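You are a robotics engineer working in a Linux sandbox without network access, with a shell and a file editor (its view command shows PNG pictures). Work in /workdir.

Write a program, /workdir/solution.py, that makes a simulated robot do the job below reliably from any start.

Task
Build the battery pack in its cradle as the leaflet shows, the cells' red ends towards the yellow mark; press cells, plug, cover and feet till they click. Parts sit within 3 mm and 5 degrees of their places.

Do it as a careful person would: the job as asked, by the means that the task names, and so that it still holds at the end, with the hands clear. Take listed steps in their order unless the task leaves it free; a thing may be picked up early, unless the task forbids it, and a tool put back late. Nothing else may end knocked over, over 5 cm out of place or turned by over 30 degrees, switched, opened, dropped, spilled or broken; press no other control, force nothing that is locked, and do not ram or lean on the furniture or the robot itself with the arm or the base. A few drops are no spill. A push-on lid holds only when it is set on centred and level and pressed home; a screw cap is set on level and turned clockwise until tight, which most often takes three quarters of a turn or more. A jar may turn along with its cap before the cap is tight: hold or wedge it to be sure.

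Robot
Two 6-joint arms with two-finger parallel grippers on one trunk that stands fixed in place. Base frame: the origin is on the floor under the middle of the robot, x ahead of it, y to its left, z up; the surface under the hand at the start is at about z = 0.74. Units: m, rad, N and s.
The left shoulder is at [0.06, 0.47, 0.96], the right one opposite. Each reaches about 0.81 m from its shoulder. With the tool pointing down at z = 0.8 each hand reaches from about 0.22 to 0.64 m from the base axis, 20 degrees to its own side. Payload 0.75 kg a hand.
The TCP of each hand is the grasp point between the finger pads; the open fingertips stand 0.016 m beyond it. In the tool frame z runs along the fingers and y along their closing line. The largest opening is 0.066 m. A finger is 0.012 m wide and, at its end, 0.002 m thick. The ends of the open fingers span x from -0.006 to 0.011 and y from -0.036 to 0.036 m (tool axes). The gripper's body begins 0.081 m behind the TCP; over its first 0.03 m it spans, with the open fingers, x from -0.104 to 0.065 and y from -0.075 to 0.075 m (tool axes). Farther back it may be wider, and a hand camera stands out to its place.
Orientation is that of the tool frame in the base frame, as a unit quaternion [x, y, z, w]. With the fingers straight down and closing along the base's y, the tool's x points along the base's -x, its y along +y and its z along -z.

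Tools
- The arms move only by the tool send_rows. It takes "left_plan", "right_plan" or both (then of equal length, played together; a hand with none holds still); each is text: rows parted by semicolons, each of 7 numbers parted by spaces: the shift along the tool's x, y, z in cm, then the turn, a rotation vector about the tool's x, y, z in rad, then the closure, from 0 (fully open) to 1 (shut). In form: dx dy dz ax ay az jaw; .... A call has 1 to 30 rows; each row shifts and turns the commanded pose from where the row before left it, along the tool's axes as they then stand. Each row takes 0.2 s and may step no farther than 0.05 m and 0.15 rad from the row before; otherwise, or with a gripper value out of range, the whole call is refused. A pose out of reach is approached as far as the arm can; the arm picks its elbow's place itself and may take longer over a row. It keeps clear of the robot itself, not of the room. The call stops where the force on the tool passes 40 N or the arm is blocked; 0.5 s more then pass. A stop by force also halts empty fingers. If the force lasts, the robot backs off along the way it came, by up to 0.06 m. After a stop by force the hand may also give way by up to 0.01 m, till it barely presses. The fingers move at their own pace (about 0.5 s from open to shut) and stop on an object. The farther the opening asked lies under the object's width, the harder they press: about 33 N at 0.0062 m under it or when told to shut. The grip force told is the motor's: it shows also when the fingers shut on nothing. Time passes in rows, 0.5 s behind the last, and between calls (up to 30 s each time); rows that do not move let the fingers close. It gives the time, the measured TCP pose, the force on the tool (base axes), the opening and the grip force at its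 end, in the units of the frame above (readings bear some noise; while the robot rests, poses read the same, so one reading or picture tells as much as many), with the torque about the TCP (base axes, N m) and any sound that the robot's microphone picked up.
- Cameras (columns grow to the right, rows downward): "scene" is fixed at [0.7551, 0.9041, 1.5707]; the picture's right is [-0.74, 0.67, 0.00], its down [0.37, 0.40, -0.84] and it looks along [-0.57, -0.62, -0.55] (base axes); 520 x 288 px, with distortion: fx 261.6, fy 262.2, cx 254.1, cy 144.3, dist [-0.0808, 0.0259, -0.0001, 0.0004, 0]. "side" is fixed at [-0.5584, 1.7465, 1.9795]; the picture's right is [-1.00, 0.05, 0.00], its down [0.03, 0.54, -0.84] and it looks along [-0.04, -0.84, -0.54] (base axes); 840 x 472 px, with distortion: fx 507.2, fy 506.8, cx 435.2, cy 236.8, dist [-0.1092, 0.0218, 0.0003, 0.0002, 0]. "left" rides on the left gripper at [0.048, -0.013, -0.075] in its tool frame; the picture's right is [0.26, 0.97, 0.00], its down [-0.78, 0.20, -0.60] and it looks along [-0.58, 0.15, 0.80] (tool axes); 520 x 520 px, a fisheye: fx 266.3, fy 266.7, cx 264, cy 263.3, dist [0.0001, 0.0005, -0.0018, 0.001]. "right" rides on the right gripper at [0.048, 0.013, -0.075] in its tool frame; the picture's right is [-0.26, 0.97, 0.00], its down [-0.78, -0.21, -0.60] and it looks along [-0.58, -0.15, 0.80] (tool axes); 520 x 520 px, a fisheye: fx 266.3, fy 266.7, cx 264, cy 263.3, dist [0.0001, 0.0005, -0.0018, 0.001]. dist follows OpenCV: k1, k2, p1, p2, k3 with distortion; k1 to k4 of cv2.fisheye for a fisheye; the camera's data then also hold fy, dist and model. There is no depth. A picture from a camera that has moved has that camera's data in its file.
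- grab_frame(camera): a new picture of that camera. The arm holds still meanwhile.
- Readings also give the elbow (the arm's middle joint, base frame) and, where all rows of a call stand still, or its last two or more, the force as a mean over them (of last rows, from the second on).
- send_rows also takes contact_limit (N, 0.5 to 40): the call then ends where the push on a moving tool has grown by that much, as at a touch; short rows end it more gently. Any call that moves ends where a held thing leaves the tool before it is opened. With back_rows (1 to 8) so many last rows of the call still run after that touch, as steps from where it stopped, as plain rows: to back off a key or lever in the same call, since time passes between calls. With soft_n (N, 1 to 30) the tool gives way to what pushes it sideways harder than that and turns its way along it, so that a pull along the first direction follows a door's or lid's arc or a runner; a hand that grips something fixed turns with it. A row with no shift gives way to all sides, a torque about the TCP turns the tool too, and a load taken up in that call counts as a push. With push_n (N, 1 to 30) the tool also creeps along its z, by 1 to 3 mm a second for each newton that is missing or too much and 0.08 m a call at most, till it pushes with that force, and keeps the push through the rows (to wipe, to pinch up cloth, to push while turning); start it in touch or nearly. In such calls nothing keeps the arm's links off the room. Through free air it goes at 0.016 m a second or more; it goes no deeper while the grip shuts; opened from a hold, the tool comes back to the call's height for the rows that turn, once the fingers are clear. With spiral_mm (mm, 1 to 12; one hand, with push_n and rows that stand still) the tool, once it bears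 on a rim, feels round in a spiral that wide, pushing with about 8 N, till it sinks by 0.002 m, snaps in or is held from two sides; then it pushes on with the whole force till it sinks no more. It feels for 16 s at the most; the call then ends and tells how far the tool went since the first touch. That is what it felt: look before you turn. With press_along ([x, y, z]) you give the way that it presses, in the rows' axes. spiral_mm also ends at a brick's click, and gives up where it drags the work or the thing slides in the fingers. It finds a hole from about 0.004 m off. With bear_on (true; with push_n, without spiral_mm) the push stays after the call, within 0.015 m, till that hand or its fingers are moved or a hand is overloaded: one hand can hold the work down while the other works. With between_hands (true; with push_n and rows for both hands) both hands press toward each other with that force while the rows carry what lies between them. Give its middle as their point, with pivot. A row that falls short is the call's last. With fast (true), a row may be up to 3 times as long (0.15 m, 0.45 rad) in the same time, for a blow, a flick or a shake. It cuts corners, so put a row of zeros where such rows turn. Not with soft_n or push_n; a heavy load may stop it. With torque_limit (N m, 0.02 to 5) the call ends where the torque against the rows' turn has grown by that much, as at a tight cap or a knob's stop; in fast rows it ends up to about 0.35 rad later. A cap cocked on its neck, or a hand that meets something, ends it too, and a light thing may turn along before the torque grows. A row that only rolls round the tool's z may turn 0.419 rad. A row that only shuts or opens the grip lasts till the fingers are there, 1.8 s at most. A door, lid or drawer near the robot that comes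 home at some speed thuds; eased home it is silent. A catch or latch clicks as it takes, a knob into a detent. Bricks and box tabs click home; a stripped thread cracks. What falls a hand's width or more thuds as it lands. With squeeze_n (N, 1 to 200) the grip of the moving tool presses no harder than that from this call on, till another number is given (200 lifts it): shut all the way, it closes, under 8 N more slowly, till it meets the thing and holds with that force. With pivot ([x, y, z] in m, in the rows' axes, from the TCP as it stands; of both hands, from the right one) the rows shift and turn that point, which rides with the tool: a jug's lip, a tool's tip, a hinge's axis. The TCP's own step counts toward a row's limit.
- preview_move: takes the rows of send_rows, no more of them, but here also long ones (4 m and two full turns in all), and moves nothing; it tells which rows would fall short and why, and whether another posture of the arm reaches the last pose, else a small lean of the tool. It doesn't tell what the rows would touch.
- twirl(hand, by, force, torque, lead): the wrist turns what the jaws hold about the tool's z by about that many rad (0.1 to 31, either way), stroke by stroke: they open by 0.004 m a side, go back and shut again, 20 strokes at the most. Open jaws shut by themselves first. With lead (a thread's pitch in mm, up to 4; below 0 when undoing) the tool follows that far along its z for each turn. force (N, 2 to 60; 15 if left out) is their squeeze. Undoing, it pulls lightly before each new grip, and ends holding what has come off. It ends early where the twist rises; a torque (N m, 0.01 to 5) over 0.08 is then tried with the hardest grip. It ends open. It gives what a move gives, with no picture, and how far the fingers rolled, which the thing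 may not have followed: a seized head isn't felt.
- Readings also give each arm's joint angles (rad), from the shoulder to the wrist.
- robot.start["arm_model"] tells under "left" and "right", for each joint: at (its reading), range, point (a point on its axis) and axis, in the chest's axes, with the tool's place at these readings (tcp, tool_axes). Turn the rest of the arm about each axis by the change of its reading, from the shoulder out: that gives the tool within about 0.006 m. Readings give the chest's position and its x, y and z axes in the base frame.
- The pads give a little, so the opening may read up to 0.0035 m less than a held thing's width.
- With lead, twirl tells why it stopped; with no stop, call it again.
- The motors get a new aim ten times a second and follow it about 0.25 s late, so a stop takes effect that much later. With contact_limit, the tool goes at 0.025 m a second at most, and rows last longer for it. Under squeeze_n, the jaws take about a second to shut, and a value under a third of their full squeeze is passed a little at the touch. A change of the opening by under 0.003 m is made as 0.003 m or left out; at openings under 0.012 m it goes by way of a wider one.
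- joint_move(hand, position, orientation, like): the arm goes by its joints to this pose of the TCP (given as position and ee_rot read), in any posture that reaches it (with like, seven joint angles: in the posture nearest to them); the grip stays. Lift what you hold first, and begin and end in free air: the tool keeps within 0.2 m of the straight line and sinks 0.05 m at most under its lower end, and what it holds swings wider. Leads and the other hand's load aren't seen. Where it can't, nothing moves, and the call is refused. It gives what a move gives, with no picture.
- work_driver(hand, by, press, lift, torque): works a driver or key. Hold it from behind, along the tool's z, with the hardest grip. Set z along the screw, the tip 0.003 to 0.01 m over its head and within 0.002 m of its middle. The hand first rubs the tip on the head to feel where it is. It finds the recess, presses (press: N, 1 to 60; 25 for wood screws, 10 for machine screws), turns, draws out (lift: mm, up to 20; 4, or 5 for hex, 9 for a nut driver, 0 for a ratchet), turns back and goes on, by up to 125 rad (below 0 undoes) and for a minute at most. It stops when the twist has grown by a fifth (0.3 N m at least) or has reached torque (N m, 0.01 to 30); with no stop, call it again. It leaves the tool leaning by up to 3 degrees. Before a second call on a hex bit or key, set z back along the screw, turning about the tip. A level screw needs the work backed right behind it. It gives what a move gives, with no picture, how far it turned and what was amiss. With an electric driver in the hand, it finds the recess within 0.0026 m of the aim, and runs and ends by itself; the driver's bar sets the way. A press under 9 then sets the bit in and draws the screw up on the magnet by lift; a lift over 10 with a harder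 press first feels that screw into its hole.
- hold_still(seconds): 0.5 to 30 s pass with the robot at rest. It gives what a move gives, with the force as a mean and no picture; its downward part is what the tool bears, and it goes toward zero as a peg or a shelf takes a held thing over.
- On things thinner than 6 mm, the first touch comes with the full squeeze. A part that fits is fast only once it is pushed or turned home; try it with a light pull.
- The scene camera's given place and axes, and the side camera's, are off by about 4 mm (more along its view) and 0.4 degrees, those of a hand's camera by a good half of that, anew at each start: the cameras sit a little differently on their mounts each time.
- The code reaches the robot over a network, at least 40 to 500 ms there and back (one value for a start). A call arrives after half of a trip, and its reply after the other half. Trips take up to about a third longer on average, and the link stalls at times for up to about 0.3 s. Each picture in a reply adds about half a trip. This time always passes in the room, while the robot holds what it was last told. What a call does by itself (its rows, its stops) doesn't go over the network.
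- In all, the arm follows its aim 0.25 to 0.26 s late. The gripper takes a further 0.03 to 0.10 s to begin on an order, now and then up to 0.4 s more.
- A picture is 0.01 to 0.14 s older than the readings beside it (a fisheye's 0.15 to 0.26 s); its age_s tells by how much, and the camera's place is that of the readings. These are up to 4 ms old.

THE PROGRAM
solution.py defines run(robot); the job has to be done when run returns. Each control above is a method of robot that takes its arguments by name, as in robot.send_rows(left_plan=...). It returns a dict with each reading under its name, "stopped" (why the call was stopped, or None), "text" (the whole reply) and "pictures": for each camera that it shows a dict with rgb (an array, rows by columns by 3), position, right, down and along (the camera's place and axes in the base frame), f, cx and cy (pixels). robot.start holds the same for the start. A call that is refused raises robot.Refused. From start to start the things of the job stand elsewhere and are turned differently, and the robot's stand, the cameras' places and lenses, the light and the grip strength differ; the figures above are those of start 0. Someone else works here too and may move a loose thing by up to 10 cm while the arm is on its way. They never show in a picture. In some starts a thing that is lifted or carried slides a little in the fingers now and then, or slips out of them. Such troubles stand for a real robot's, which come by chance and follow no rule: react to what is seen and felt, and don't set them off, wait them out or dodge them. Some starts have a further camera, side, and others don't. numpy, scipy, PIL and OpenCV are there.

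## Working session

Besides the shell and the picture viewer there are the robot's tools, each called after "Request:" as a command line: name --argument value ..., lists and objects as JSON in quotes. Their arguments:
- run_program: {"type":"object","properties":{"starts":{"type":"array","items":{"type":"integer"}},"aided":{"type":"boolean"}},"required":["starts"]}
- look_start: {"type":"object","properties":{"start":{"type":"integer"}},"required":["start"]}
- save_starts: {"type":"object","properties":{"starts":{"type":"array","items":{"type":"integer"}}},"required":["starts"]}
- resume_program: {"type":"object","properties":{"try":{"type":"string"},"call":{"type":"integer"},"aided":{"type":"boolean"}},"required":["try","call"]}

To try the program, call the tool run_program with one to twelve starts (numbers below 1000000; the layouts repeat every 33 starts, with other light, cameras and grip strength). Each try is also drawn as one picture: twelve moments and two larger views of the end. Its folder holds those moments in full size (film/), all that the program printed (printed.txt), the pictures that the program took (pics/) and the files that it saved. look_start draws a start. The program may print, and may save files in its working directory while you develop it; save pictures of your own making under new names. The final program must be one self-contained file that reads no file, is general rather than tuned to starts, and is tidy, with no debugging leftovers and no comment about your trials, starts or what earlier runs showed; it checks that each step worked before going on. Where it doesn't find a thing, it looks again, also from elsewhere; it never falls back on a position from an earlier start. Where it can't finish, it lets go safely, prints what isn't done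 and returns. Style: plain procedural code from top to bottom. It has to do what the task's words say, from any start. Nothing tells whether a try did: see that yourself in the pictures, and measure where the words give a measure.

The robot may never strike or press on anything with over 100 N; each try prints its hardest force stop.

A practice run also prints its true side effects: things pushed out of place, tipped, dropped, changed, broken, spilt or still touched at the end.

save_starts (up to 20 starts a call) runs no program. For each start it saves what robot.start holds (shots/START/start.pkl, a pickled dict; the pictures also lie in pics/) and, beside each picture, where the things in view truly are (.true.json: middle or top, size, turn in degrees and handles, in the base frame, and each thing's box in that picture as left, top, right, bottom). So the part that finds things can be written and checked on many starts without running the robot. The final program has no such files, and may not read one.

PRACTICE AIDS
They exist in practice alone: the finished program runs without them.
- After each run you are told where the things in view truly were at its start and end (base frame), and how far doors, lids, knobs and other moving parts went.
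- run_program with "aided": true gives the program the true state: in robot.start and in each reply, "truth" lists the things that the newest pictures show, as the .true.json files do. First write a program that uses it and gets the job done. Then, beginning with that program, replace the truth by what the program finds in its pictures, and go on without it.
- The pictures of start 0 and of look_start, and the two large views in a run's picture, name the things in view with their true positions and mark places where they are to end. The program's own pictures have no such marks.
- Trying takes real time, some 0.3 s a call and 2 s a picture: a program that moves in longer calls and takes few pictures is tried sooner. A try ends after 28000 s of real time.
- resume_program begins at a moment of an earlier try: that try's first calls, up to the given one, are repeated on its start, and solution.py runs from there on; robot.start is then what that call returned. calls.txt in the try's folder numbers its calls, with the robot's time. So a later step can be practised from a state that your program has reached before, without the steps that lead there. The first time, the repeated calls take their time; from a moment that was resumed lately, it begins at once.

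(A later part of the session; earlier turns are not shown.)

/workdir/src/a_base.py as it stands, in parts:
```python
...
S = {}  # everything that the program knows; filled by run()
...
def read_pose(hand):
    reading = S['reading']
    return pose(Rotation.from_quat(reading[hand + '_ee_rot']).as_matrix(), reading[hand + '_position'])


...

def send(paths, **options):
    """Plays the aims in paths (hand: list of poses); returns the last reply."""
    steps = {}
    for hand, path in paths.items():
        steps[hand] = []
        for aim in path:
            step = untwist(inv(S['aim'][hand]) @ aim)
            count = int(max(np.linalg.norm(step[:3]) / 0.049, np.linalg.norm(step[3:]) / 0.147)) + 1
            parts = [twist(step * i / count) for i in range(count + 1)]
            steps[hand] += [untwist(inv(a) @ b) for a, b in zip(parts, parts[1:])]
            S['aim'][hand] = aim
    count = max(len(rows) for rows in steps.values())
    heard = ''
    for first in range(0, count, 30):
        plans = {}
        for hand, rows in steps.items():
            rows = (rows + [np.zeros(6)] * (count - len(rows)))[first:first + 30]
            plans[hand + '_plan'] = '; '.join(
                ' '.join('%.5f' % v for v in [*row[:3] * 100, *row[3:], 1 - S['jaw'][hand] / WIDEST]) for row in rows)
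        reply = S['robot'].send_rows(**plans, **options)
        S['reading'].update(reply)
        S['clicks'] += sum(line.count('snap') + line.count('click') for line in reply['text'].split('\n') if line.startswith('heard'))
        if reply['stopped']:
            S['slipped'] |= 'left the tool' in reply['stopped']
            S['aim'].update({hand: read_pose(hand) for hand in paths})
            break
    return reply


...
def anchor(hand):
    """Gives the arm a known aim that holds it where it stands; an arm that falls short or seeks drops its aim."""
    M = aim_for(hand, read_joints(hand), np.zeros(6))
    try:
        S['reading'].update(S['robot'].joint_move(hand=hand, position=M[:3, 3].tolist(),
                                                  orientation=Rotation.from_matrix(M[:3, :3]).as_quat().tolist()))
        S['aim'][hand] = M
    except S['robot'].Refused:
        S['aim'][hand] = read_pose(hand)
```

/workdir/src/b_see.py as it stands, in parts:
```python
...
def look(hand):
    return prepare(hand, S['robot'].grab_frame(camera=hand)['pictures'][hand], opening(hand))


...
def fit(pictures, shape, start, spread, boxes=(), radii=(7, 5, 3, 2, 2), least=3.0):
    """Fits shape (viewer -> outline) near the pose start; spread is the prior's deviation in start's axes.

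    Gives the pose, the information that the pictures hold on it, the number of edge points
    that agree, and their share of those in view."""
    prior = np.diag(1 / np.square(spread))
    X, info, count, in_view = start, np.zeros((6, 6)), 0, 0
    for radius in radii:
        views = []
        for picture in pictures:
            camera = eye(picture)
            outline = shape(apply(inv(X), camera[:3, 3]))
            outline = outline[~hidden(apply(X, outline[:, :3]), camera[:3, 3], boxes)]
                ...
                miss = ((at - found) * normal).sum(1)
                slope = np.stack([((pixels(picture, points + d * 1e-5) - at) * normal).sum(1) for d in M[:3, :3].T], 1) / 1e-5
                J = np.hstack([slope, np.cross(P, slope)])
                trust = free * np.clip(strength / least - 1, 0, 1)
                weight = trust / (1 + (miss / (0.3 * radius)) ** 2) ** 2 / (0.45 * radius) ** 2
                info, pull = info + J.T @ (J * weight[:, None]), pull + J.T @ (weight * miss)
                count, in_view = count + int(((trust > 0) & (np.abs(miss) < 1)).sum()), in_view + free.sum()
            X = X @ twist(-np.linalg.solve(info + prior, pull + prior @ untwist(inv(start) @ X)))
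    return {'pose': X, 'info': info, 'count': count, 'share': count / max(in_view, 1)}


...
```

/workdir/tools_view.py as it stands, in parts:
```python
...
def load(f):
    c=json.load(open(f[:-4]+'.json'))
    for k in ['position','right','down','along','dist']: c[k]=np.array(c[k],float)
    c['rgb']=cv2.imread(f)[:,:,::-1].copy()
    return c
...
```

```bash
cd /workdir; cut -c1-170 runs/029_start79/notes.txt | grep -v -E "settle| grip|  push|station| track" | tail -48 | head -30; cat src/c_shapes.py | sed -n 1,136p
```

```text
[783|85] PUT cell True
[783|85] PLAN cell right seat2 cost 0.8 lean 0 0 from [ 419.3 -345.5  747.7] to [ 526.5 -114.5  757.6]
[804|88] TAKE True [ 5.4  0.1 -4.5 14.1  0.2 -3.1]
[814|88] DROP cell [ 519.9 -142.2  815.4]
[840|96] SURVEY 1116112
[851|96] PUT cell False
[851|96] PLAN cell right seat1 cost 1.6 lean 0 13 from [ 526.6 -126.7  763.9] to [527.3 -44.5 757.6]
[868|99] TAKE True [ 8.6  0.  -2.4  0.3 -0.   0.7]
[874|99] DROP cell [525.7 -85.1 813.9]
[900|107] SURVEY 1116112
[912|107] PUT cell False
[912|107] PLAN cell right seat2 cost 14.0 lean 42 27 from [526.4 -89.2 766.2] to [ 526.5 -114.5  757.6]
[931|110] TAKE True [ 5.8 -0.  -1.1 14.3  0.  -3.5]
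[936|110] DROP cell [ 523.4 -112.1  802.9]
[966|118] SURVEY 1116112
[980|118] PUT cell False
[980|118] PLAN cell right seat2 cost 21.5 lean 11 9 from [524.9 -89.6 766.4] to [ 526.5 -114.5  757.6]
[1000|121] TAKE True [-4.8  0.  -4.7  3.7 -0.1 -2.4]
[1013|123]   SAID heard: snap
[1013|123] LOWER True clicks 1
[1019|124] PUT cell True
[1019|124] PLAN cell right seat1 cost 1.7 lean 12 13 from [ 390.6 -237.9  748.3] to [527.  -44.8 757.6]
[1037|127] TAKE True [ 9.4 -0.  -4.   1.2 -0.1 -0.8]
[1055|129]   SAID heard: snap
[1055|129] LOWER True clicks 1
[1061|130] PUT cell True
[1061|130] PLAN cell none
[1084|138] SURVEY 1116112
[1097|138] PLAN cell none
[1115|146] SURVEY 1116112


# ---------------------------------------------------------------- the things' shapes (mm)
# Each thing has x along its length and z up, from the middle of its underside. The shell's x points to its
# tongue, the cradle's to its mark. Cell and plug are taken from their centres: a cell's x points to its
# red end, the plug's to its comb.

# The silhouettes of the open fingers in the tool frame: ends of each edge and the way out of it.
FINGER_EDGES = [((7.5, 32.8, 16.7), (0.6, 32.4, 15.2), (0, 0, 1)), ((7.5, -33.3, 16.7), (0.6, -32.6, 15.3), (0, 0, 1)),
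                ((-1.05, 32.25, 12.01), (-16.46, 36.15, -41.5), (-1, -1, 0)),
                ((-1.45, -32.28, 12.11), (-17.68, -35.61, -41.22), (-1, 1, 0)),
                ((8.62, 34.4, 14.78), (11.53, 62.45, -21.17), (1, 1, 0.5)),
                ((8.44, -34.94, 14.76), (12.53, -63.35, -20.83), (1, -1, 0.5))]
CRADLE_TOP = TABLE + 6 * MM
# The plate's ends are left out in the middle, where the end stops could be taken for them.
PLATE_EDGES = np.vstack([*(edge((-137, 39.9 * s, 0), (137, 39.9 * s, 0), (0, s, 0), BRIGHT, 4, 5) for s in (1, -1)),
                         *(edge((137 * e, 21 * s, 0), (137 * e, 37 * s, 0), (e, 0, 0), BRIGHT, 2) for s in (1, -1) for e in (1, -1))])
MARK_EDGES = np.vstack([edge((135.6, -22, 0), (135.6, 22, 0), (1, 0, 0), YELLOW),
                        *(edge((128, 21.8 * s, 0), (135.6, 21.8 * s, 0), (0, s, 0), YELLOW, 2) for s in (1, -1))])
TONGUE_EDGES = np.vstack([edge((126.7, -27, 3.7), (126.7, 27, 3.7), (1, 0, 0), YELLOW, 2),
                          *(edge((111, 27.1 * s, 3.7), (126.7, 27.1 * s, 3.7), (0, s, 0), YELLOW, 2) for s in (1, -1))])
DIVIDERS = [(np.eye(4), MM * np.array([x - 1.5, y, 0]), MM * np.array([x + 1.5, y + 19, 17.5])) for x in (-105, -35, 35, 105) for y in (-24, 5)]


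def plate_shape(viewer):
    return PLATE_EDGES


def cradle_shape(viewer):
    return np.vstack([PLATE_EDGES, MARK_EDGES])


def holder_shape(viewer):
    return rectangle(-121.8, 121.8, -45.9, 45.9, 3, BLUE, 5, 4)


def shell_shape(viewer):
    """The silhouette, the tongue and the metal contacts that face the viewer."""
    body = box_outline((-110, -28.9, 0), (110, 28.9, 7), viewer, DARK)
    edges = [body[body[:, 0] < 0.1095], TONGUE_EDGES]
    for x, facing in [(bay + 33.1 * end, -end) for bay in (-70, 0, 70) for end in (1, -1)]:
        if (viewer[0] - x * MM) * facing > 0.3 * viewer[2]:
            edges += [rectangle(7.4, 15, y - 3.65, y + 3.65, x, BRIGHT, 1.7)[:, [2, 1, 0, 5, 4, 3, 8, 7, 6, 9, 10, 11]] for y in (14.5, -14.5)]
    edges = np.vstack(edges)
    return edges[~hidden(edges[:, :3], viewer, DIVIDERS)]


def box_shape(low, high, colour, step):
    return lambda viewer: box_outline(low, high, viewer, colour, step)


def foot_shape(viewer):
    """The top, which is lighter than the sides and than the shade around them."""
    return rectangle(-11.5, 11.5, -6.6, 6.6, 12, BRIGHT, 1.2)


def arc(x, first, last, outward, colour):
    angle = np.linspace(first, last, 11)[1:-1]
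    c, s, none = np.cos(angle), np.sin(angle), 0 * angle
    return np.c_[np.c_[none + x, 8.9 * c, 8.9 * s] * MM, none, -s, c, none + outward, none, none, np.tile(colour, (9, 1))]


def cell_shape(viewer):
    middle = np.arctan2(viewer[2], viewer[1])
    half = np.arccos(min(8.9 * MM / np.hypot(viewer[1], viewer[2]), 0.9))
    near, far = (middle - 0.85 * half, middle + 0.85 * half), (middle + half, middle + 2 * np.pi - half)
    edges = [arc(21.7, *near, -1, (RED - GREEN) / 2), arc(31.4, *(far if viewer[0] > 0.032 else near), 1, RED),
             arc(-32.2, *(far if viewer[0] < -0.032 else near), -1, GREEN)]
    for angle in (middle - half, middle + half):
        out = np.array([0, np.cos(angle), np.sin(angle)])
        edges += [edge(out * 8.9 + [a, 0, 0], out * 8.9 + [b, 0, 0], out, colour, 2)
                  for a, b, colour in ((-32, 20, GREEN), (23, 30, RED))]
    return np.vstack(edges)


BOARD_BOX = (-61.6, -0.9, 0.5), (61.6, 0.9, 18)
PLUG_BOX = (-8, -19.9, -9.9), (8, 19.9, 9.9)
FOOT_BOX = (-11.8, -6.9, 0.7), (11.8, 6.9, 11.4)  # within its bevels
SHAPES = {'cradle': plate_shape, 'holder': holder_shape, 'shell': shell_shape, 'foot': foot_shape, 'cell': cell_shape,
          'cover': box_shape((-110, -29, 0), (110, 29, 16.2), DARK, 3), 'board': box_shape(*BOARD_BOX, GREEN, 2),
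          'plug': box_shape(*PLUG_BOX, BRIGHT, 1.5), 'closed pack': box_shape((-110, -29, 0), (110, 29, 24.2), DARK, 2)}
# In the fingers, a thing may be seen against any ground and in any shade.
HELD_SHAPES = {'foot': [box_shape(*FOOT_BOX, colour, 1.2) for colour in (DARK, BRIGHT)],
               'plug': [box_shape(*PLUG_BOX, colour, 1.5) for colour in (YELLOW, BRIGHT)]}
SHADED_SHAPES = {'board': [box_shape(*BOARD_BOX, EITHER, 2)], 'plug': [box_shape(*PLUG_BOX, EITHER, 1.5)]}


def mirrored(*boxes):
    """The boxes (x0, x1, y0, y1, z0, z1) and their images on the other sides of both middle lines."""
    return [(*sorted([sx * b[0], sx * b[1]]), *sorted([sy * b[2], sy * b[3]]), *b[4:])
            for b in boxes for sx in (1, -1) for sy in (1, -1)]


# What each thing takes up; the first box is its bulk, which hides what lies behind it.
SOLIDS = {
    'cradle': [(-137, 137, -40, 40, -6, 0)] + mirrored((96, 114, 30, 37, 0, 8), (119, 126, 0, 18, 0, 8)),
    'holder': [(-122, 122, -46, 46, 0, 4)] + mirrored((0, 108, 21, 28, 0, 10), (47, 56, 34, 44, 0, 10)),
    'shell': [(-110, 128, -29, 29, 0, 3)] + mirrored(
        (0, 110, 25, 29, 0, 9), (33, 37, 5, 24, 0, 18), (103, 107, 5, 24, 0, 18), (53, 66, 0, 5, 0, 14),
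        *((x - 4, x + 4, y - 1, y + 1, 0, 13) for x in (24, 46, 94) for y in (4, 24.5))),
    'cover': [(-110, 110, -29, 29, 0, 16)] + mirrored((63.5, 92.5, 0, 9.5, 0, 21)),
    'board': [(-62, 62, -1, 1, 0, 18)],
    'plug': [(-8, 8, -20, 20, -10, 10)],
    'foot': [(-12, 12, -7, 7, 0, 12)],
    'red end': [(23, 31, -6, 6, -6, 6)],
    'cell': [(-32, 32, -6.8, 6.8, -6.8, 6.8)] + [(x, x + 22, -w, w, -h, h) for x in (-33, -11, 11) for w, h in ((9, 3.5), (3.5, 9))],
}


def corners(box):
    return MM * np.array([[x, y, z] for x in box[:2] for y in box[2:4] for z in box[4:]])


def bulk(thing, grow=0.0):
    box = np.reshape(SOLIDS[thing['kind']][0], (3, 2)) * MM
    return thing['pose'], box[:, 0] - grow, box[:, 1] + grow


def others(*but):
    """The bulks of all known things but those given."""
    return [bulk(thing, MM) for thing in S['things'] if not any(thing is one for one in but)
            and thing['kind'] not in ('holder', 'shell')]


def covered(picture, things, grow=2.5):
    """Mask of the pixels that the things, grown by some mm, take up."""
    mask = np.zeros(picture['rgb'].shape[:2], np.uint8)
    to_camera = inv(eye(picture))
    for thing in things:
        box = np.add(SOLIDS[thing['kind']][0], np.array([-1, 1] * 3) * (grow + 1.5 * (thing['kind'] == 'cell')))
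        box[5] += 5 * (thing['kind'] == 'shell')
        cuts = np.linspace(box[0], box[1], int((box[1] - box[0]) / 40) + 2)
        for piece in zip(cuts, cuts[1:]):
            at = pixels(picture, apply(to_camera @ thing['pose'], corners([*piece, *box[2:]])))
            cv2.fillConvexPoly(mask, cv2.convexHull(np.int32(np.round(at))), 1)
    return mask > 0
```

```bash
cd /workdir; cat src/d_calib.py; cat off.py | head -60
```

```text
# ---------------------------------------------------------------- calibration

LANDMARKS = {'holder': TABLE, 'shell': TABLE, 'cover': TABLE, 'cradle': CRADLE_TOP}  # with the height of each


def fit_mount(picture):
    """Measures how the camera sits on the hand from the open fingers' silhouettes."""
    hand = picture['hand']
    mirror = np.array([1, -SIDE[hand], 1])
    outline = np.vstack([edge(a * mirror, b * mirror, out * mirror, DARK, 2, 0.5) for a, b, out in FINGER_EDGES])
    whole = dict(picture, free=np.ones_like(picture['free']))
    camera = eye(picture)
    result = fit([whole], lambda viewer: outline, camera @ inv(mount(hand)), [0.003] * 3 + [0.004] * 3,
                 radii=(14, 9, 5, 3, 2, 2))
    if result['share'] > 0.5:
        note = inv(camera) @ result['pose'], loosened(result['info'], 0.2 * MM, 0.1 * DEG)
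        S['sightings'][hand, tuple(joints(hand, picture['tool'])), None] = note


def loosened(info, length, angle):
    """The information that is left if a random shift and turn of that size come on top."""
    return info @ np.linalg.inv(np.eye(6) + np.diag([length ** 2] * 3 + [angle ** 2] * 3) @ info)


def carried_over(X, origin):
    """Turns a twist about origin, in base axes, into one of the pose X in its own axes."""
    R = X[:3, :3].T
    return np.block([[R, R @ np.cross(X[:3, 3] - origin, np.eye(3))], [np.zeros((3, 3)), R]])


def calibrate():
    """Joint offsets, camera mounts and the landmarks' poses that best explain all sightings."""
    marks = S['marks']
    spread = np.r_[[1 * DEG, 0.7 * DEG, 0.7 * DEG, 2.5 * DEG, 2.5 * DEG, 2.5 * DEG, *[2.2 * MM] * 3, *[0.25 * DEG] * 3] * 2,
                   [1, 1, 1 * MM, 1] * len(marks)]
    for _ in range(5):
        now = np.concatenate([S[key][hand] for hand in HANDS for key in ('offsets', 'mount')]
                             + [(0, 0, X[2, 3] - LANDMARKS[kind], 0) for kind, X in marks.items()])
        H, g = np.diag(spread ** -2.0), now / spread ** 2
        for (hand, q, kind), (seen, info) in S['sightings'].items():
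            first = 12 * HANDS.index(hand)
            J = np.zeros((6, len(now)))
            frame, arm = forward(hand, q + S['offsets'][hand]) if kind else (np.eye(4), None)
            X = marks.get(kind, np.eye(4))
            camera = frame @ mount(hand)
            J[:, first + 6:first + 12] = -carried_over(X, camera[:3, 3]) @ np.kron(np.eye(2), camera[:3, :3])
            if kind:
                J[:, first:first + 6] = -carried_over(X, frame[:3, 3]) @ arm
                J[:, 24 + 4 * list(marks).index(kind):][:, :4] = np.eye(6)[:, [0, 1, 2, 5]]
            miss = untwist(inv(camera @ seen) @ X)
            weight = info / (1 + miss @ info @ miss / 25)
            H, g = H + J.T @ weight @ J, g + J.T @ weight @ miss
        step = -np.linalg.solve(H, g)
        for first, hand in zip((0, 12), HANDS):
            S['offsets'][hand] = S['offsets'][hand] + step[first:first + 6]
            S['mount'][hand] = S['mount'][hand] + step[first + 6:first + 12]
        for kind, change in zip(marks, step[24:].reshape(-1, 4)):
            marks[kind] = marks[kind] @ lying(*change)


def note_sighting(picture, kind, result):
    """Keeps a good fit of a landmark for the calibration; tells whether it was one."""
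    if result['count'] < 50 or result['share'] < (0.82 if kind == 'cradle' else 0.75):
        return False
    X, info = result['pose'], loosened(result['info'], 0.3 * MM, 0.08 * DEG) * (0.1 if kind == 'shell' else 1)
    mark = S['marks'].setdefault(kind, lying(*X[:2, 3], LANDMARKS[kind], yaw_of(X)))
    if mark[:3, 0] @ X[:3, 0] < 0 and kind != 'shell':
        flip = np.diag([-1, -1, 1] * 2)
        X, info = X @ pose(rz(np.pi)), flip @ info @ flip
    if np.linalg.norm(mark[:3, 3] - X[:3, 3]) > 0.08 or mark[:3, 0] @ X[:3, 0] < 0.97:
        return False
    S['sightings'][picture['hand'], tuple(joints(picture['hand'], picture['tool'])), kind] = inv(eye(picture)) @ X, info
    calibrate()
    return True


def past_cells(picture):
    """The picture without the cells, which may lie across the edges of anything."""
    cells = np.uint8(layers(picture)['green'] + layers(picture)['red'] > 0.5)
    return dict(picture, free=picture['free'] * (1 - cv2.dilate(cells, np.ones((7, 7), np.uint8))))


def search_landmark(pictures, kind):
    """Looks for the landmark anywhere in the pictures of one hand."""
    taken = [{'kind': other, 'pose': X} for other, X in S['marks'].items() if other != kind]
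    for score, X in candidates(pictures, kind, BENCH_MIDDLE, BENCH_HALF, taken, 2):
        for picture in best_views(pictures, X[:3, 3], 2) if score > LEAST_SCORE[kind] else ():
            start, spread = shift(z=LANDMARKS[kind] - TABLE) @ X, [0.02, 0.02, 0.015, 4 * DEG, 4 * DEG, 10 * DEG]
            results = [fit([past_cells(picture)], SHAPES[kind], start, spread, radii=(*wide, 7, 5, 3, 2, 2)) for wide in ((9,), (24, 18, 14, 10))]
            if note_sighting(picture, kind, max(results, key=lambda result: result['count'])):
                return


def track_landmarks(picture):
    """Fits the landmarks near where the calibration expects them."""
    picture = past_cells(picture)
    for kind in S['marks']:
        for doubt in (0.004, 0.01):
            start = scan(picture, SHAPES[kind], S['marks'][kind], 2 * doubt, 6 * doubt)
            if note_sighting(picture, kind, fit([picture], SHAPES[kind], start, [doubt] * 3 + [4 * doubt] * 3)):
                break


def view_pose(hand, point, distance, yaw, least_tilt=0):
    """A pose from which the camera sees the point past the fingertips, leaning no more than needed."""
    outward = unit(np.r_[point[:2] - shoulder(hand)[:2], 0])
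    for tilt in np.arange(least_tilt, 60, 4) * DEG:
        R = rot(np.cross(outward, [0, 0, 1]) * tilt) @ rz(yaw) @ DOWN
        M = pose(R, point - R @ (MOUNT[hand][:3, 3] + distance * unit(np.array([-0.2, 0.05 * SIDE[hand], 1]))))
        if in_reach(hand, M):
            return M
    return None


def swoop(hand, goal):
    """Goes to the pose by way of a safe height, for use while the bench is not yet mapped."""
    high = lambda M: pulled_in(hand, shift(z=max(0.94 - M[2, 3], 0)) @ M, 0.006)
    move(hand, high(tool(hand)), high(goal), goal)


def rest_pose(hand):
    return pose(DOWN, (0.27, 0.44 * SIDE[hand], 0.98))


def overview():
    """Eight pictures that cover the bench."""
    pictures = []
    for x, left_y, right_y in ((0.36, 0.24, -0.17), (0.36, 0.02, -0.42), (0.58, 0.02, -0.40), (0.58, 0.22, -0.17)):
        move_both({hand: [view_pose(hand, np.array([x, y, TABLE]), 0.32, -0.26 * SIDE[hand])]
                   for hand, y in zip(HANDS, (left_y, right_y))})
        pictures += [look(hand) for hand in HANDS]
    return pictures


def towards_mark(pictures, X):
    """The cradle's pose with x towards the yellow mark, which a cell may hide."""
    ends = [X, X @ pose(rz(np.pi))]
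    maps = [evidence(pictures, apply(end, plane((0.131, 0), (0.003, 0.02), 0, MM)), ('yellow', 'green', 'red'))[0] for end in ends]
    return ends[np.argmax([(8 * one['yellow'] + one['green'] + one['red']).mean() for one in maps])]


def find_cradle(pictures):
    """Calibrates both arms on the big things and finds the cradle; tells whether that has worked."""
    for picture in pictures[:6]:
        fit_mount(picture)
    calibrate()
    for kind in LANDMARKS:
        for hand in HANDS:
            search_landmark([picture for picture in pictures if picture['hand'] == hand], kind)
    for hand, y in (('left', 0.0), ('right', 0.0), ('left', 0.15), ('right', -0.15)):
        if 'cradle' not in S['marks'] or not any(one[0] == hand and one[2] for one in S['sightings']):
            swoop(OTHER[hand], rest_pose(OTHER[hand]))
            swoop(hand, view_pose(hand, np.array([0.47, y, TABLE]), 0.32, -1.2 * SIDE[hand]))
            picture = look(hand)
            for kind in LANDMARKS:
                search_landmark([picture], kind)
    if 'cradle' not in S['marks']:
        return False
    for picture in pictures:
        track_landmarks(picture)
    close = []
    for hand in HANDS:  # near views, with the wrist turned both ways
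        swoop(OTHER[hand], rest_pose(OTHER[hand]))
        for yaw, tilt in ((-90, 24), (90, 12)):
            point = S['marks']['cradle'][:3, 3] + [0, 0.04 * SIDE[hand], 0]
            swoop(hand, view_pose(hand, point, 0.21, (yaw - 25) * SIDE[hand] * DEG, tilt))
            close.append(look(hand))
            track_landmarks(close[-1])
    S['cradle'] = towards_mark(pictures + close, S['marks']['cradle'])
    return True
from lib import *
import lib, pickle, glob
from tools_view import save, grid
np.set_printoptions(linewidth=200, suppress=True, precision=2)
def load_run(path, prepare=True):
    d = pickle.load(open(path + '/log.pkl', 'rb'))
    S.clear(); S.update(d['S'])
    files = [f for f in sorted(glob.glob(path + '/pics/*.png'), key=lambda f: int(f.split('/')[-1].split('_')[0])) if ('left' in f or 'right' in f) and '/000_' not in f]
    for p, f in zip(d['pics'], files[-len(d['pics']):]):
        if 'rgb' not in p: p['rgb'] = cv2.imread(f)[..., ::-1].copy()
    for p in d['pics'] if prepare else ():
        p['smooth'] = cv2.GaussianBlur(p['rgb'].astype(np.float32), (0, 0), 0.7)
        p['free'] = free_view(p)
    return d
def gam(im, g=0.5):
    return (255 * (np.clip(im, 0, 255) / 255.0) ** g).astype(np.uint8)
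def ortho(p, frame, hx, hy, step, g=1.0, ticks=10, gain=1.0):
    """hx, hy, step in mm; y is up"""
    x, y = np.meshgrid(np.arange(-hx, hx + 1e-9, step), np.arange(hy, -hy - 1e-9, -step))
    at = pixels(p, apply(inv(eye(p)) @ frame, np.dstack([x, y, 0 * x]) * MM)).astype(np.float32)
    im = gam(cv2.remap(p['rgb'], at, None, cv2.INTER_CUBIC) * gain, g)
    if ticks:
        for t in np.arange(-(hx // ticks) * ticks, hx + 1e-9, ticks):
            u = int(round((t + hx) / step)); cv2.line(im, (u, 0), (u, 14 if t == 0 else 6), (255, 0, 0), 1); cv2.line(im, (u, im.shape[0] - 7), (u, im.shape[0]), (255, 0, 0), 1)
        for t in np.arange(-(hy // ticks) * ticks, hy + 1e-9, ticks):
            v = int(round((hy - t) / step)); cv2.line(im, (0, v), (14 if t == 0 else 6, v), (255, 0, 0), 1); cv2.line(im, (im.shape[1] - 7, v), (im.shape[1], v), (255, 0, 0), 1)
    return im
def overlay(p, X, outline, scale=2, g=1.0, crop=None, agree=None, im=None):
    im = cv2.resize(gam(p['rgb'], g), None, fx=scale, fy=scale, interpolation=cv2.INTER_CUBIC) if im is None else im
    at = (pixels(p, apply(inv(eye(p)) @ X, outline[:, :3])) + 0.5) * scale - 0.5
    for i, a in enumerate(at):
        c = (0, 255, 255) if agree is None or agree[i] else (255, 0, 255)
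        cv2.circle(im, (int(a[0] * 16), int(a[1] * 16)), 12, c, -1, cv2.LINE_AA, 4)
    if crop:
        c = at.mean(0).astype(int); h = crop * scale // 2
        im = np.pad(im, ((h, h), (h, h), (0, 0)))[max(c[1], 0):max(c[1], 0) + 2 * h, max(c[0], 0):max(c[0], 0) + 2 * h]
    return im
def bundle(P, make, params, X, sig_p=2.0, tie=(0.5 * MM, 0.15 * DEG), rounds=(8, 6, 4, 3, 2, 2, 2), common=(0.02, 0.02, 0.002, 0.02, 0.02, 0.1), any_sign=False, least=3.0, boxes=lambda X: ()):
    """make(params dict, viewer) -> outline. Returns params, common pose, per-picture poses"""
    names = list(params); v = np.array([params[n] for n in names], float); v0 = v.copy(); X0 = X.copy()
    n = len(v); E = np.zeros((len(P), 6))
    sp = np.array([sig_p[k] for k in names]) if isinstance(sig_p, dict) else np.full(n, sig_p)
    for radius in rounds:
        N = n + 6 + 6 * len(P)
        pr = np.r_[sp, common, np.tile([tie[0]] * 3 + [tie[1]] * 3, len(P))] ** -2.0
        H = np.diag(pr); g = pr * np.r_[v - v0, untwist(inv(X0) @ X), E.ravel()]; res = []
        for i, p in enumerate(P):
            Xi = X @ twist(E[i]); cam = eye(p); M = inv(cam) @ Xi; viewer = apply(inv(Xi), cam[:3, 3])
            o = make(dict(zip(names, v)), viewer)
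            keep = ~hidden(apply(Xi, o[:, :3]), cam[:3, 3], boxes(Xi))
            found, normal, st, iv = find_edges(p, M, o, radius)
            f = lambda pts: ((pixels(p, pts) - found) * normal).sum(1)
            pts = apply(M, o[:, :3]); miss = f(pts)
            slope = np.stack([f(pts + d * 1e-5) - miss for d in M[:3, :3].T], 1) / 1e-5
            J = np.zeros((len(o), N)); Jp = np.hstack([slope, np.cross(o[:, :3], slope)])
            J[:, n:n + 6] = Jp; J[:, n + 6 + 6 * i:n + 12 + 6 * i] = Jp
            for k in range(n):
                for dlt in (1e-3, -1e-3):
                    w = v.copy(); w[k] += dlt; o2 = make(dict(zip(names, w)), viewer)
                    if o2.shape == o.shape: J[:, k] = (f(apply(M, o2[:, :3])) - miss) / dlt; break
```

```bash
cd /workdir; grep -B22 -A12 "pop" runs/024_start28/notes.txt | cut -c1-150; echo; grep -B12 -A10 "pop" runs/024_start34/notes.txt | cut -c1-150; cat runs/0{19,20,21,22,23,24,29}*/notes.txt | grep -o "heard:.*" | sort | uniq -c
```

```text
[769|112]  settle [ 1.  -1.3  0.6] [-0.2  0.1  0.2]
[772|113]  grip True [ 0.5  0.6  0.  -0.  -0.  -0.1] [(27, 0.77), (0, 0.0), (27, 0.77), (14, 0.42)] w 12.6
[772|113] TAKE True [-5.3 -0.6  6.2  3.5 -0.6  5.7]
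[783|114]  grip True [ 0.  -0.  -0.   0.1  0.1 -0. ] [(2, 0.06), (27, 0.77), (8, 0.26), (27, 0.77)] w 12.6
[783|114]  station [ 1.1 -0.2  1.3 -0.  -0.2 -0.2] play [ 0.9 -0.1 -0.2] [(94, 0.98), (106, 0.84)]
[784|114]  settle [-1.3  0.9 -2.2] [ 0.3  0.4 -0.1]
[784|115]  grip True [-0.  -0.1  0.  -0.   0.  -0. ] [(10, 0.26), (27, 0.77), (10, 0.26), (27, 0.77)] w 13.0
[784|115]  station [ 0.3 -0.2  1.  -0.  -0.1 -0.2] play [ 0.2 -0.  -0.1] [(96, 0.99), (107, 0.85)]
[786|115]  settle [-0.5  0.1 -0.1] [ 0.1  0.3 -0.4]
[789|115]   push 3 [1.6 1.2 1.6] 6.2
[791|115]   push 8 [2.1 1.7 1.1] 11.8
[792|115]   push 14 [2.7 1.8 0.8] 18.8
[794|115]   push 20 [3.1 1.8 0.1] 26.0
[811|115]   SAID the left tool went since the first touch: [-0.0027, 0.004, -0.0008]
[811|115] ANCHOR left [486.4  36.9 791. ]
[812|115]   push spiral [-0.8 -0.1  4.4] 0
[814|115]   push 3 [-1.6 -0.6  0.2] 1.6
[815|115]   push 8 [-1.5 -0.5 -1. ] 11.9
[817|115]   push 14 [-1.3 -0.2 -1.4] 19.9
[818|115]   SAID heard: snap
[818|115]   push 20 [-1.3  0.1 -1.7] 23.7
[818|115] LOWER True clicks 1
[820|115]   SAID heard: pop
[824|116]  station [ 0.6  0.6  1.3 -0.  -0.1  0.2] play [ 0.6 -0.   0.2] [(129, 0.73), (243, 0.87)]
[824|116]  offset [ 1.1 -0.5  2.4  0.1 -2.8 -1.4] 30 0.50
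[824|116] PUT foot True
[824|116] PLAN foot left seat0 cost 1.6 lean 30 29 from [ 345.1 -146.9  739.4] to [487.7 184.1 769.4]
[837|117]  track True [ 0.7  0.5  0.6  0.   0.  -0.5] 47 0.78
[840|117]  settle [-0.2 -2.3  5.5] [-0.5 -0.3 -0. ]
[840|118]  track True [-0.8  0.1 -0.   0.  -0.  -1.2] 47 0.78
[842|118]  settle [-0.3 -0.1  1.2] [-0.  -0.2 -0. ]
[845|118]  settle [ 0.4 -0.3 -0.6] [-0.1 -0.1 -0.1]
[848|119]  grip True [-0.5  0.1  0.   0.1 -0.1 -0.2] [(29, 0.64), (16, 0.35), (29, 0.64), (16, 0.35)] w 22.3
[848|119] TAKE True [ 0.5 -3.9  8.4  0.5  4.3  5.3]
[854|120]  grip True [-0.  -0.1  0.  -0.  -0.1 -0.1] [(0, 0.0), (28, 0.61), (12, 0.4), (29, 0.63)] w 22.3

[631|98]  grip True [ 0.6 -0.5  0.   0.1 -0.  -0. ] [(24, 0.71), (0, 0.0), (24, 0.71), (14, 0.44)] w 12.3
[631|98] TAKE True [-6.1  0.5  6.8  2.7  0.5  6.4]
[636|99]  grip True [-0.1 -0.  -0.  -0.   0.   0. ] [(0, 0.0), (26, 0.76), (11, 0.35), (26, 0.76)] w 12.3
[636|99]  station [-1.   0.1  0.9 -0.   0.   0.2] play [-0.6 -0.1  0.1] [(78, 0.92), (125, 1.0)]
[638|99]  settle [ 0.6 -0.2 -0.9] [-0.2  0.3  0.1]
[638|100]  grip True [-0.1 -0.1  0.   0.1  0.   0. ] [(0, 0.0), (25, 0.71), (14, 0.38), (25, 0.71)] w 12.6
[638|100]  station [-0.7  0.3  1.  -0.   0.   0.2] play [-0.1  0.   0.1] [(66, 0.92), (112, 1.0)]
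[640|100]  settle [0.7 0.3 0.4] [ 0.1 -0.   0.1]
[643|100]   push 3 [ 0.6 -0.4 -0.6] 11.2
[644|100]   SAID heard: snap
[644|100]   push 8 [ 0.7 -0.4 -1.5] 16.4
[644|100] LOWER True clicks 1
[645|100]   SAID heard: pop
[650|101]  station [-0.1  0.1  1.2 -0.   0.   0.1] play [0.1 0.2 0. ] [(123, 0.85), (181, 0.93)]
[650|101]  offset [-0.9  0.   2.9  0.3  0.4  0. ] 30 0.50
[650|101] PUT foot True
[650|101] PLAN foot right spot cost 4.0 lean 30 29 from [584.1 -58.8 738.2] to [ 285. -135.  740.]
[662|102]  track True [0.9 0.2 1.8 0.  0.  0.1] 54 0.90
[664|102]  settle [0.  0.4 2. ] [ 0.4 -0.   0.2]
[664|103]  track True [-0.1  0.2 -0.   0.   0.   0.9] 27 0.45
[667|103]  settle [ 0.3 -1.1 -0.4] [-0.4 -0.2  0.1]
[668|103]  settle [-0.4  1.5  0.9] [ 0.4 -0.4  0.2]
[671|104]  grip True [ 0.1 -0.8  0.1  0.3  0.   0.1] [(35, 0.9), (4, 0.11), (35, 0.9), (15, 0.38)] w 21.9
      4 heard: pop
    315 heard: snap
      1 heard: thudcat: 'runs/020*/notes.txt': No such file or directory
cat: 'runs/022*/notes.txt': No such file or directory
cat: 'runs/023*/notes.txt': No such file or directory
```

```bash
cd /workdir; cat ttruth.py; ./py ttruth.py runs/024_start28 foot 113 124; ./py ttruth.py runs/024_start34 foot 99 112; grep -A8 "\[645|100\]" runs/024_start34/notes.txt | head -3; grep -n "t=64[3-6]\|64[3-6]\.[0-9]" runs/024_start34/calls.txt | cut -c1-260
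```

```text
"""./py ttruth.py run name [from] [to]: truth of a thing over pictures (only changes)"""
import pickle,sys,numpy as np
d=pickle.load(open(sys.argv[1]+'/log.pkl','rb')); a=int(sys.argv[3]) if len(sys.argv)>3 else 0; b=int(sys.argv[4]) if len(sys.argv)>4 else 999
last=None
for i,p in enumerate(d['pics']):
    if a<=i<=b and p.get('truth'):
        t=[(np.round(np.array(x.get('centre',x.get('middle')))*1000,1).tolist(),x.get('yaw')) for x in p['truth'] if sys.argv[2] in x['name']]
        if t and t!=last: print(i,round(p['t']),t); last=t
113 772 [([350.0, -144.0, 746.0], 43.0), ([342.0, -77.0, 777.0], -24.0)]
114 783 [([350.0, -144.0, 746.0], 43.0), ([494.0, 32.0, 801.0], -90.0)]
115 784 [([350.0, -144.0, 746.0], 43.0), ([491.0, 30.0, 787.0], -90.0)]
116 824 [([350.0, -144.0, 746.0], 43.0), ([492.0, 30.0, 778.0], -91.0)]
117 837 [([350.0, -144.0, 746.0], 43.0)]
119 848 [([349.0, -145.0, 776.0], 42.0)]
120 854 [([493.0, 185.0, 806.0], 90.0), ([492.0, 30.0, 778.0], -91.0)]
121 856 [([491.0, 186.0, 790.0], 90.0), ([492.0, 30.0, 778.0], -91.0)]
122 872 [([493.0, 186.0, 778.0], 89.0), ([492.0, 30.0, 778.0], -91.0)]
99 636 [([493.0, -19.0, 804.0], -90.0), ([584.0, -56.0, 746.0], -75.0)]
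100 638 [([494.0, -18.0, 788.0], -90.0), ([584.0, -56.0, 746.0], -75.0)]
101 650 [([493.0, -19.0, 778.0], -90.0), ([584.0, -56.0, 746.0], -75.0)]
104 671 [([493.0, -19.0, 778.0], -90.0), ([584.0, -52.0, 778.0], -74.0)]
105 681 [([493.0, -19.0, 778.0], -90.0), ([288.0, -130.0, 772.0], 76.0)]
106 690 [([493.0, -19.0, 778.0], -90.0), ([289.0, -128.0, 746.0], 76.0)]
107 700 [([289.0, -128.0, 746.0], 76.0)]
109 709 [([493.0, -19.0, 778.0], -90.0), ([290.0, -128.0, 776.0], 76.0)]
110 715 [([493.0, -19.0, 778.0], -90.0), ([493.0, 136.0, 803.0], 90.0)]
111 717 [([493.0, -19.0, 778.0], -90.0), ([494.0, 138.0, 787.0], 90.0)]
112 732 [([491.0, -19.0, 778.0], -90.0), ([492.0, 137.0, 777.0], 91.0)]
[645|100]   SAID heard: pop
[650|101]  station [-0.1  0.1  1.2 -0.   0.   0.1] play [0.1 0.2 0. ] [(123, 0.85), (181, 0.93)]
[650|101]  offset [-0.9  0.   2.9  0.3  0.4  0. ] 30 0.50
388:388 644.4 s send_rows
389:389 645.3 s send_rows
390:390 646.6 s send_rows
```

```bash
cd /workdir; cp -r src bak/src_ctx7; cat > edit1.py <<'EOF'
import re
def sub(f, a, b, n=1):
    s = open('src/' + f).read()
    assert s.count(a) >= 1, (f, a)
    assert n == 0 or s.count(a) == n, (f, a, s.count(a))
    open('src/' + f, 'w').write(s.replace(a, b))
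EOF
cat > t1.py <<'EOF'
from edit1 import sub
sub('a_base.py', '''def send(paths, **options):
''', '''def call(control, **arguments):
    """Calls one of the robot's controls, keeps its readings and counts the clicks. A refusal counts as a stop."""
    try:
        reply = control(**arguments)
    except S['robot'].Refused as reason:
        return {'stopped': f'refused: {reason}'}
    S['reading'].update(reply)
    heard = ' '.join(line for line in reply.get('text', '').split('\\n') if line.startswith('heard'))
    S['clicks'] += heard.count('snap') + heard.count('click') - heard.count('pop')  # a pop is a catch that has let go
    return reply


def send(paths, **options):
''')
sub('a_base.py', '''    heard = ''
''', '')
sub('a_base.py', '''        reply = S['robot'].send_rows(**plans, **options)
        S['reading'].update(reply)
        S['clicks'] += sum(line.count('snap') + line.count('click') for line in reply['text'].split('\\n') if line.startswith('heard'))
''', '''        reply = call(S['robot'].send_rows, **plans, **options)
''')
sub('a_base.py', '''    try:
        S['reading'].update(S['robot'].joint_move(hand=hand, position=M[:3, 3].tolist(),
                                                  orientation=Rotation.from_matrix(M[:3, :3]).as_quat().tolist()))
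        S['aim'][hand] = M
    except S['robot'].Refused:
        S['aim'][hand] = read_pose(hand)
''', '''    reply = call(S['robot'].joint_move, hand=hand, position=M[:3, 3].tolist(),
                 orientation=Rotation.from_matrix(M[:3, :3]).as_quat().tolist())
    S['aim'][hand] = read_pose(hand) if reply['stopped'] else M
''')
sub('b_see.py', "S['robot'].grab_frame(camera=hand)['pictures'][hand]", "call(S['robot'].grab_frame, camera=hand)['pictures'][hand]")
sub('b_see.py', '''    Gives the pose, the information that the pictures hold on it, the number of edge points
    that agree, and their share of those in view."""''', '''    Gives the pose, the information that the pictures hold on it, the number of edge points
    in view, the number of those that agree, and their share."""''')
sub('b_see.py', "'count': count, 'share'", "'in view': in_view, 'count': count, 'share'")
EOF
python3 t1.py; grep -n "joint_move" -A3 runs/029_start56/calls.txt | head -8; python3 - <<'EOF'
import pickle,glob
d=pickle.load(open('/workdir/shots/900/start.pkl','rb')); print(d.keys()); print(d.get('text','')[:300], d.get('stopped'))
EOF
```

```text
1:1 0.8 s joint_move
2:2 1.6 s joint_move
3-3 3.2 s send_rows
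4-4 3.2 s grab_frame
5-5 3.4 s grab_frame
--
286:286 547.2 s joint_move
287-287 548.6 s send_rows
dict_keys(['stopped', 'text', 't', 'left_position', 'left_ee_rot', 'left_wrist_force', 'left_wrist_torque', 'left_gripper_width', 'left_grasp_force', 'left_joint angles', 'left_elbow', 'right_position', 'right_ee_rot', 'right_wrist_force', 'right_wrist_torque', 'right_gripper_width', 'right_grasp_force', 'right_joint angles', 'right_elbow', 'chest position', 'chest axes', 'pictures', 'arm_model'])
t: 0.0
left_position: [0.3884, 0.2099, 0.987]
left_ee_rot: [0.001, 1.0, 0.003, -0.005]
left_wrist_force: [0.8, -0.2, -0.2]
left_wrist_torque: [-0.01, -0.04, 0.05]
left_gripper_width: 0.0661
left_grasp_force: 0.1
left_joint angles: [0.668, 0.229, 0.0, 1.517, 0.002, 1.41, 0.667]
left_elbow: [0.159, 0. None
```

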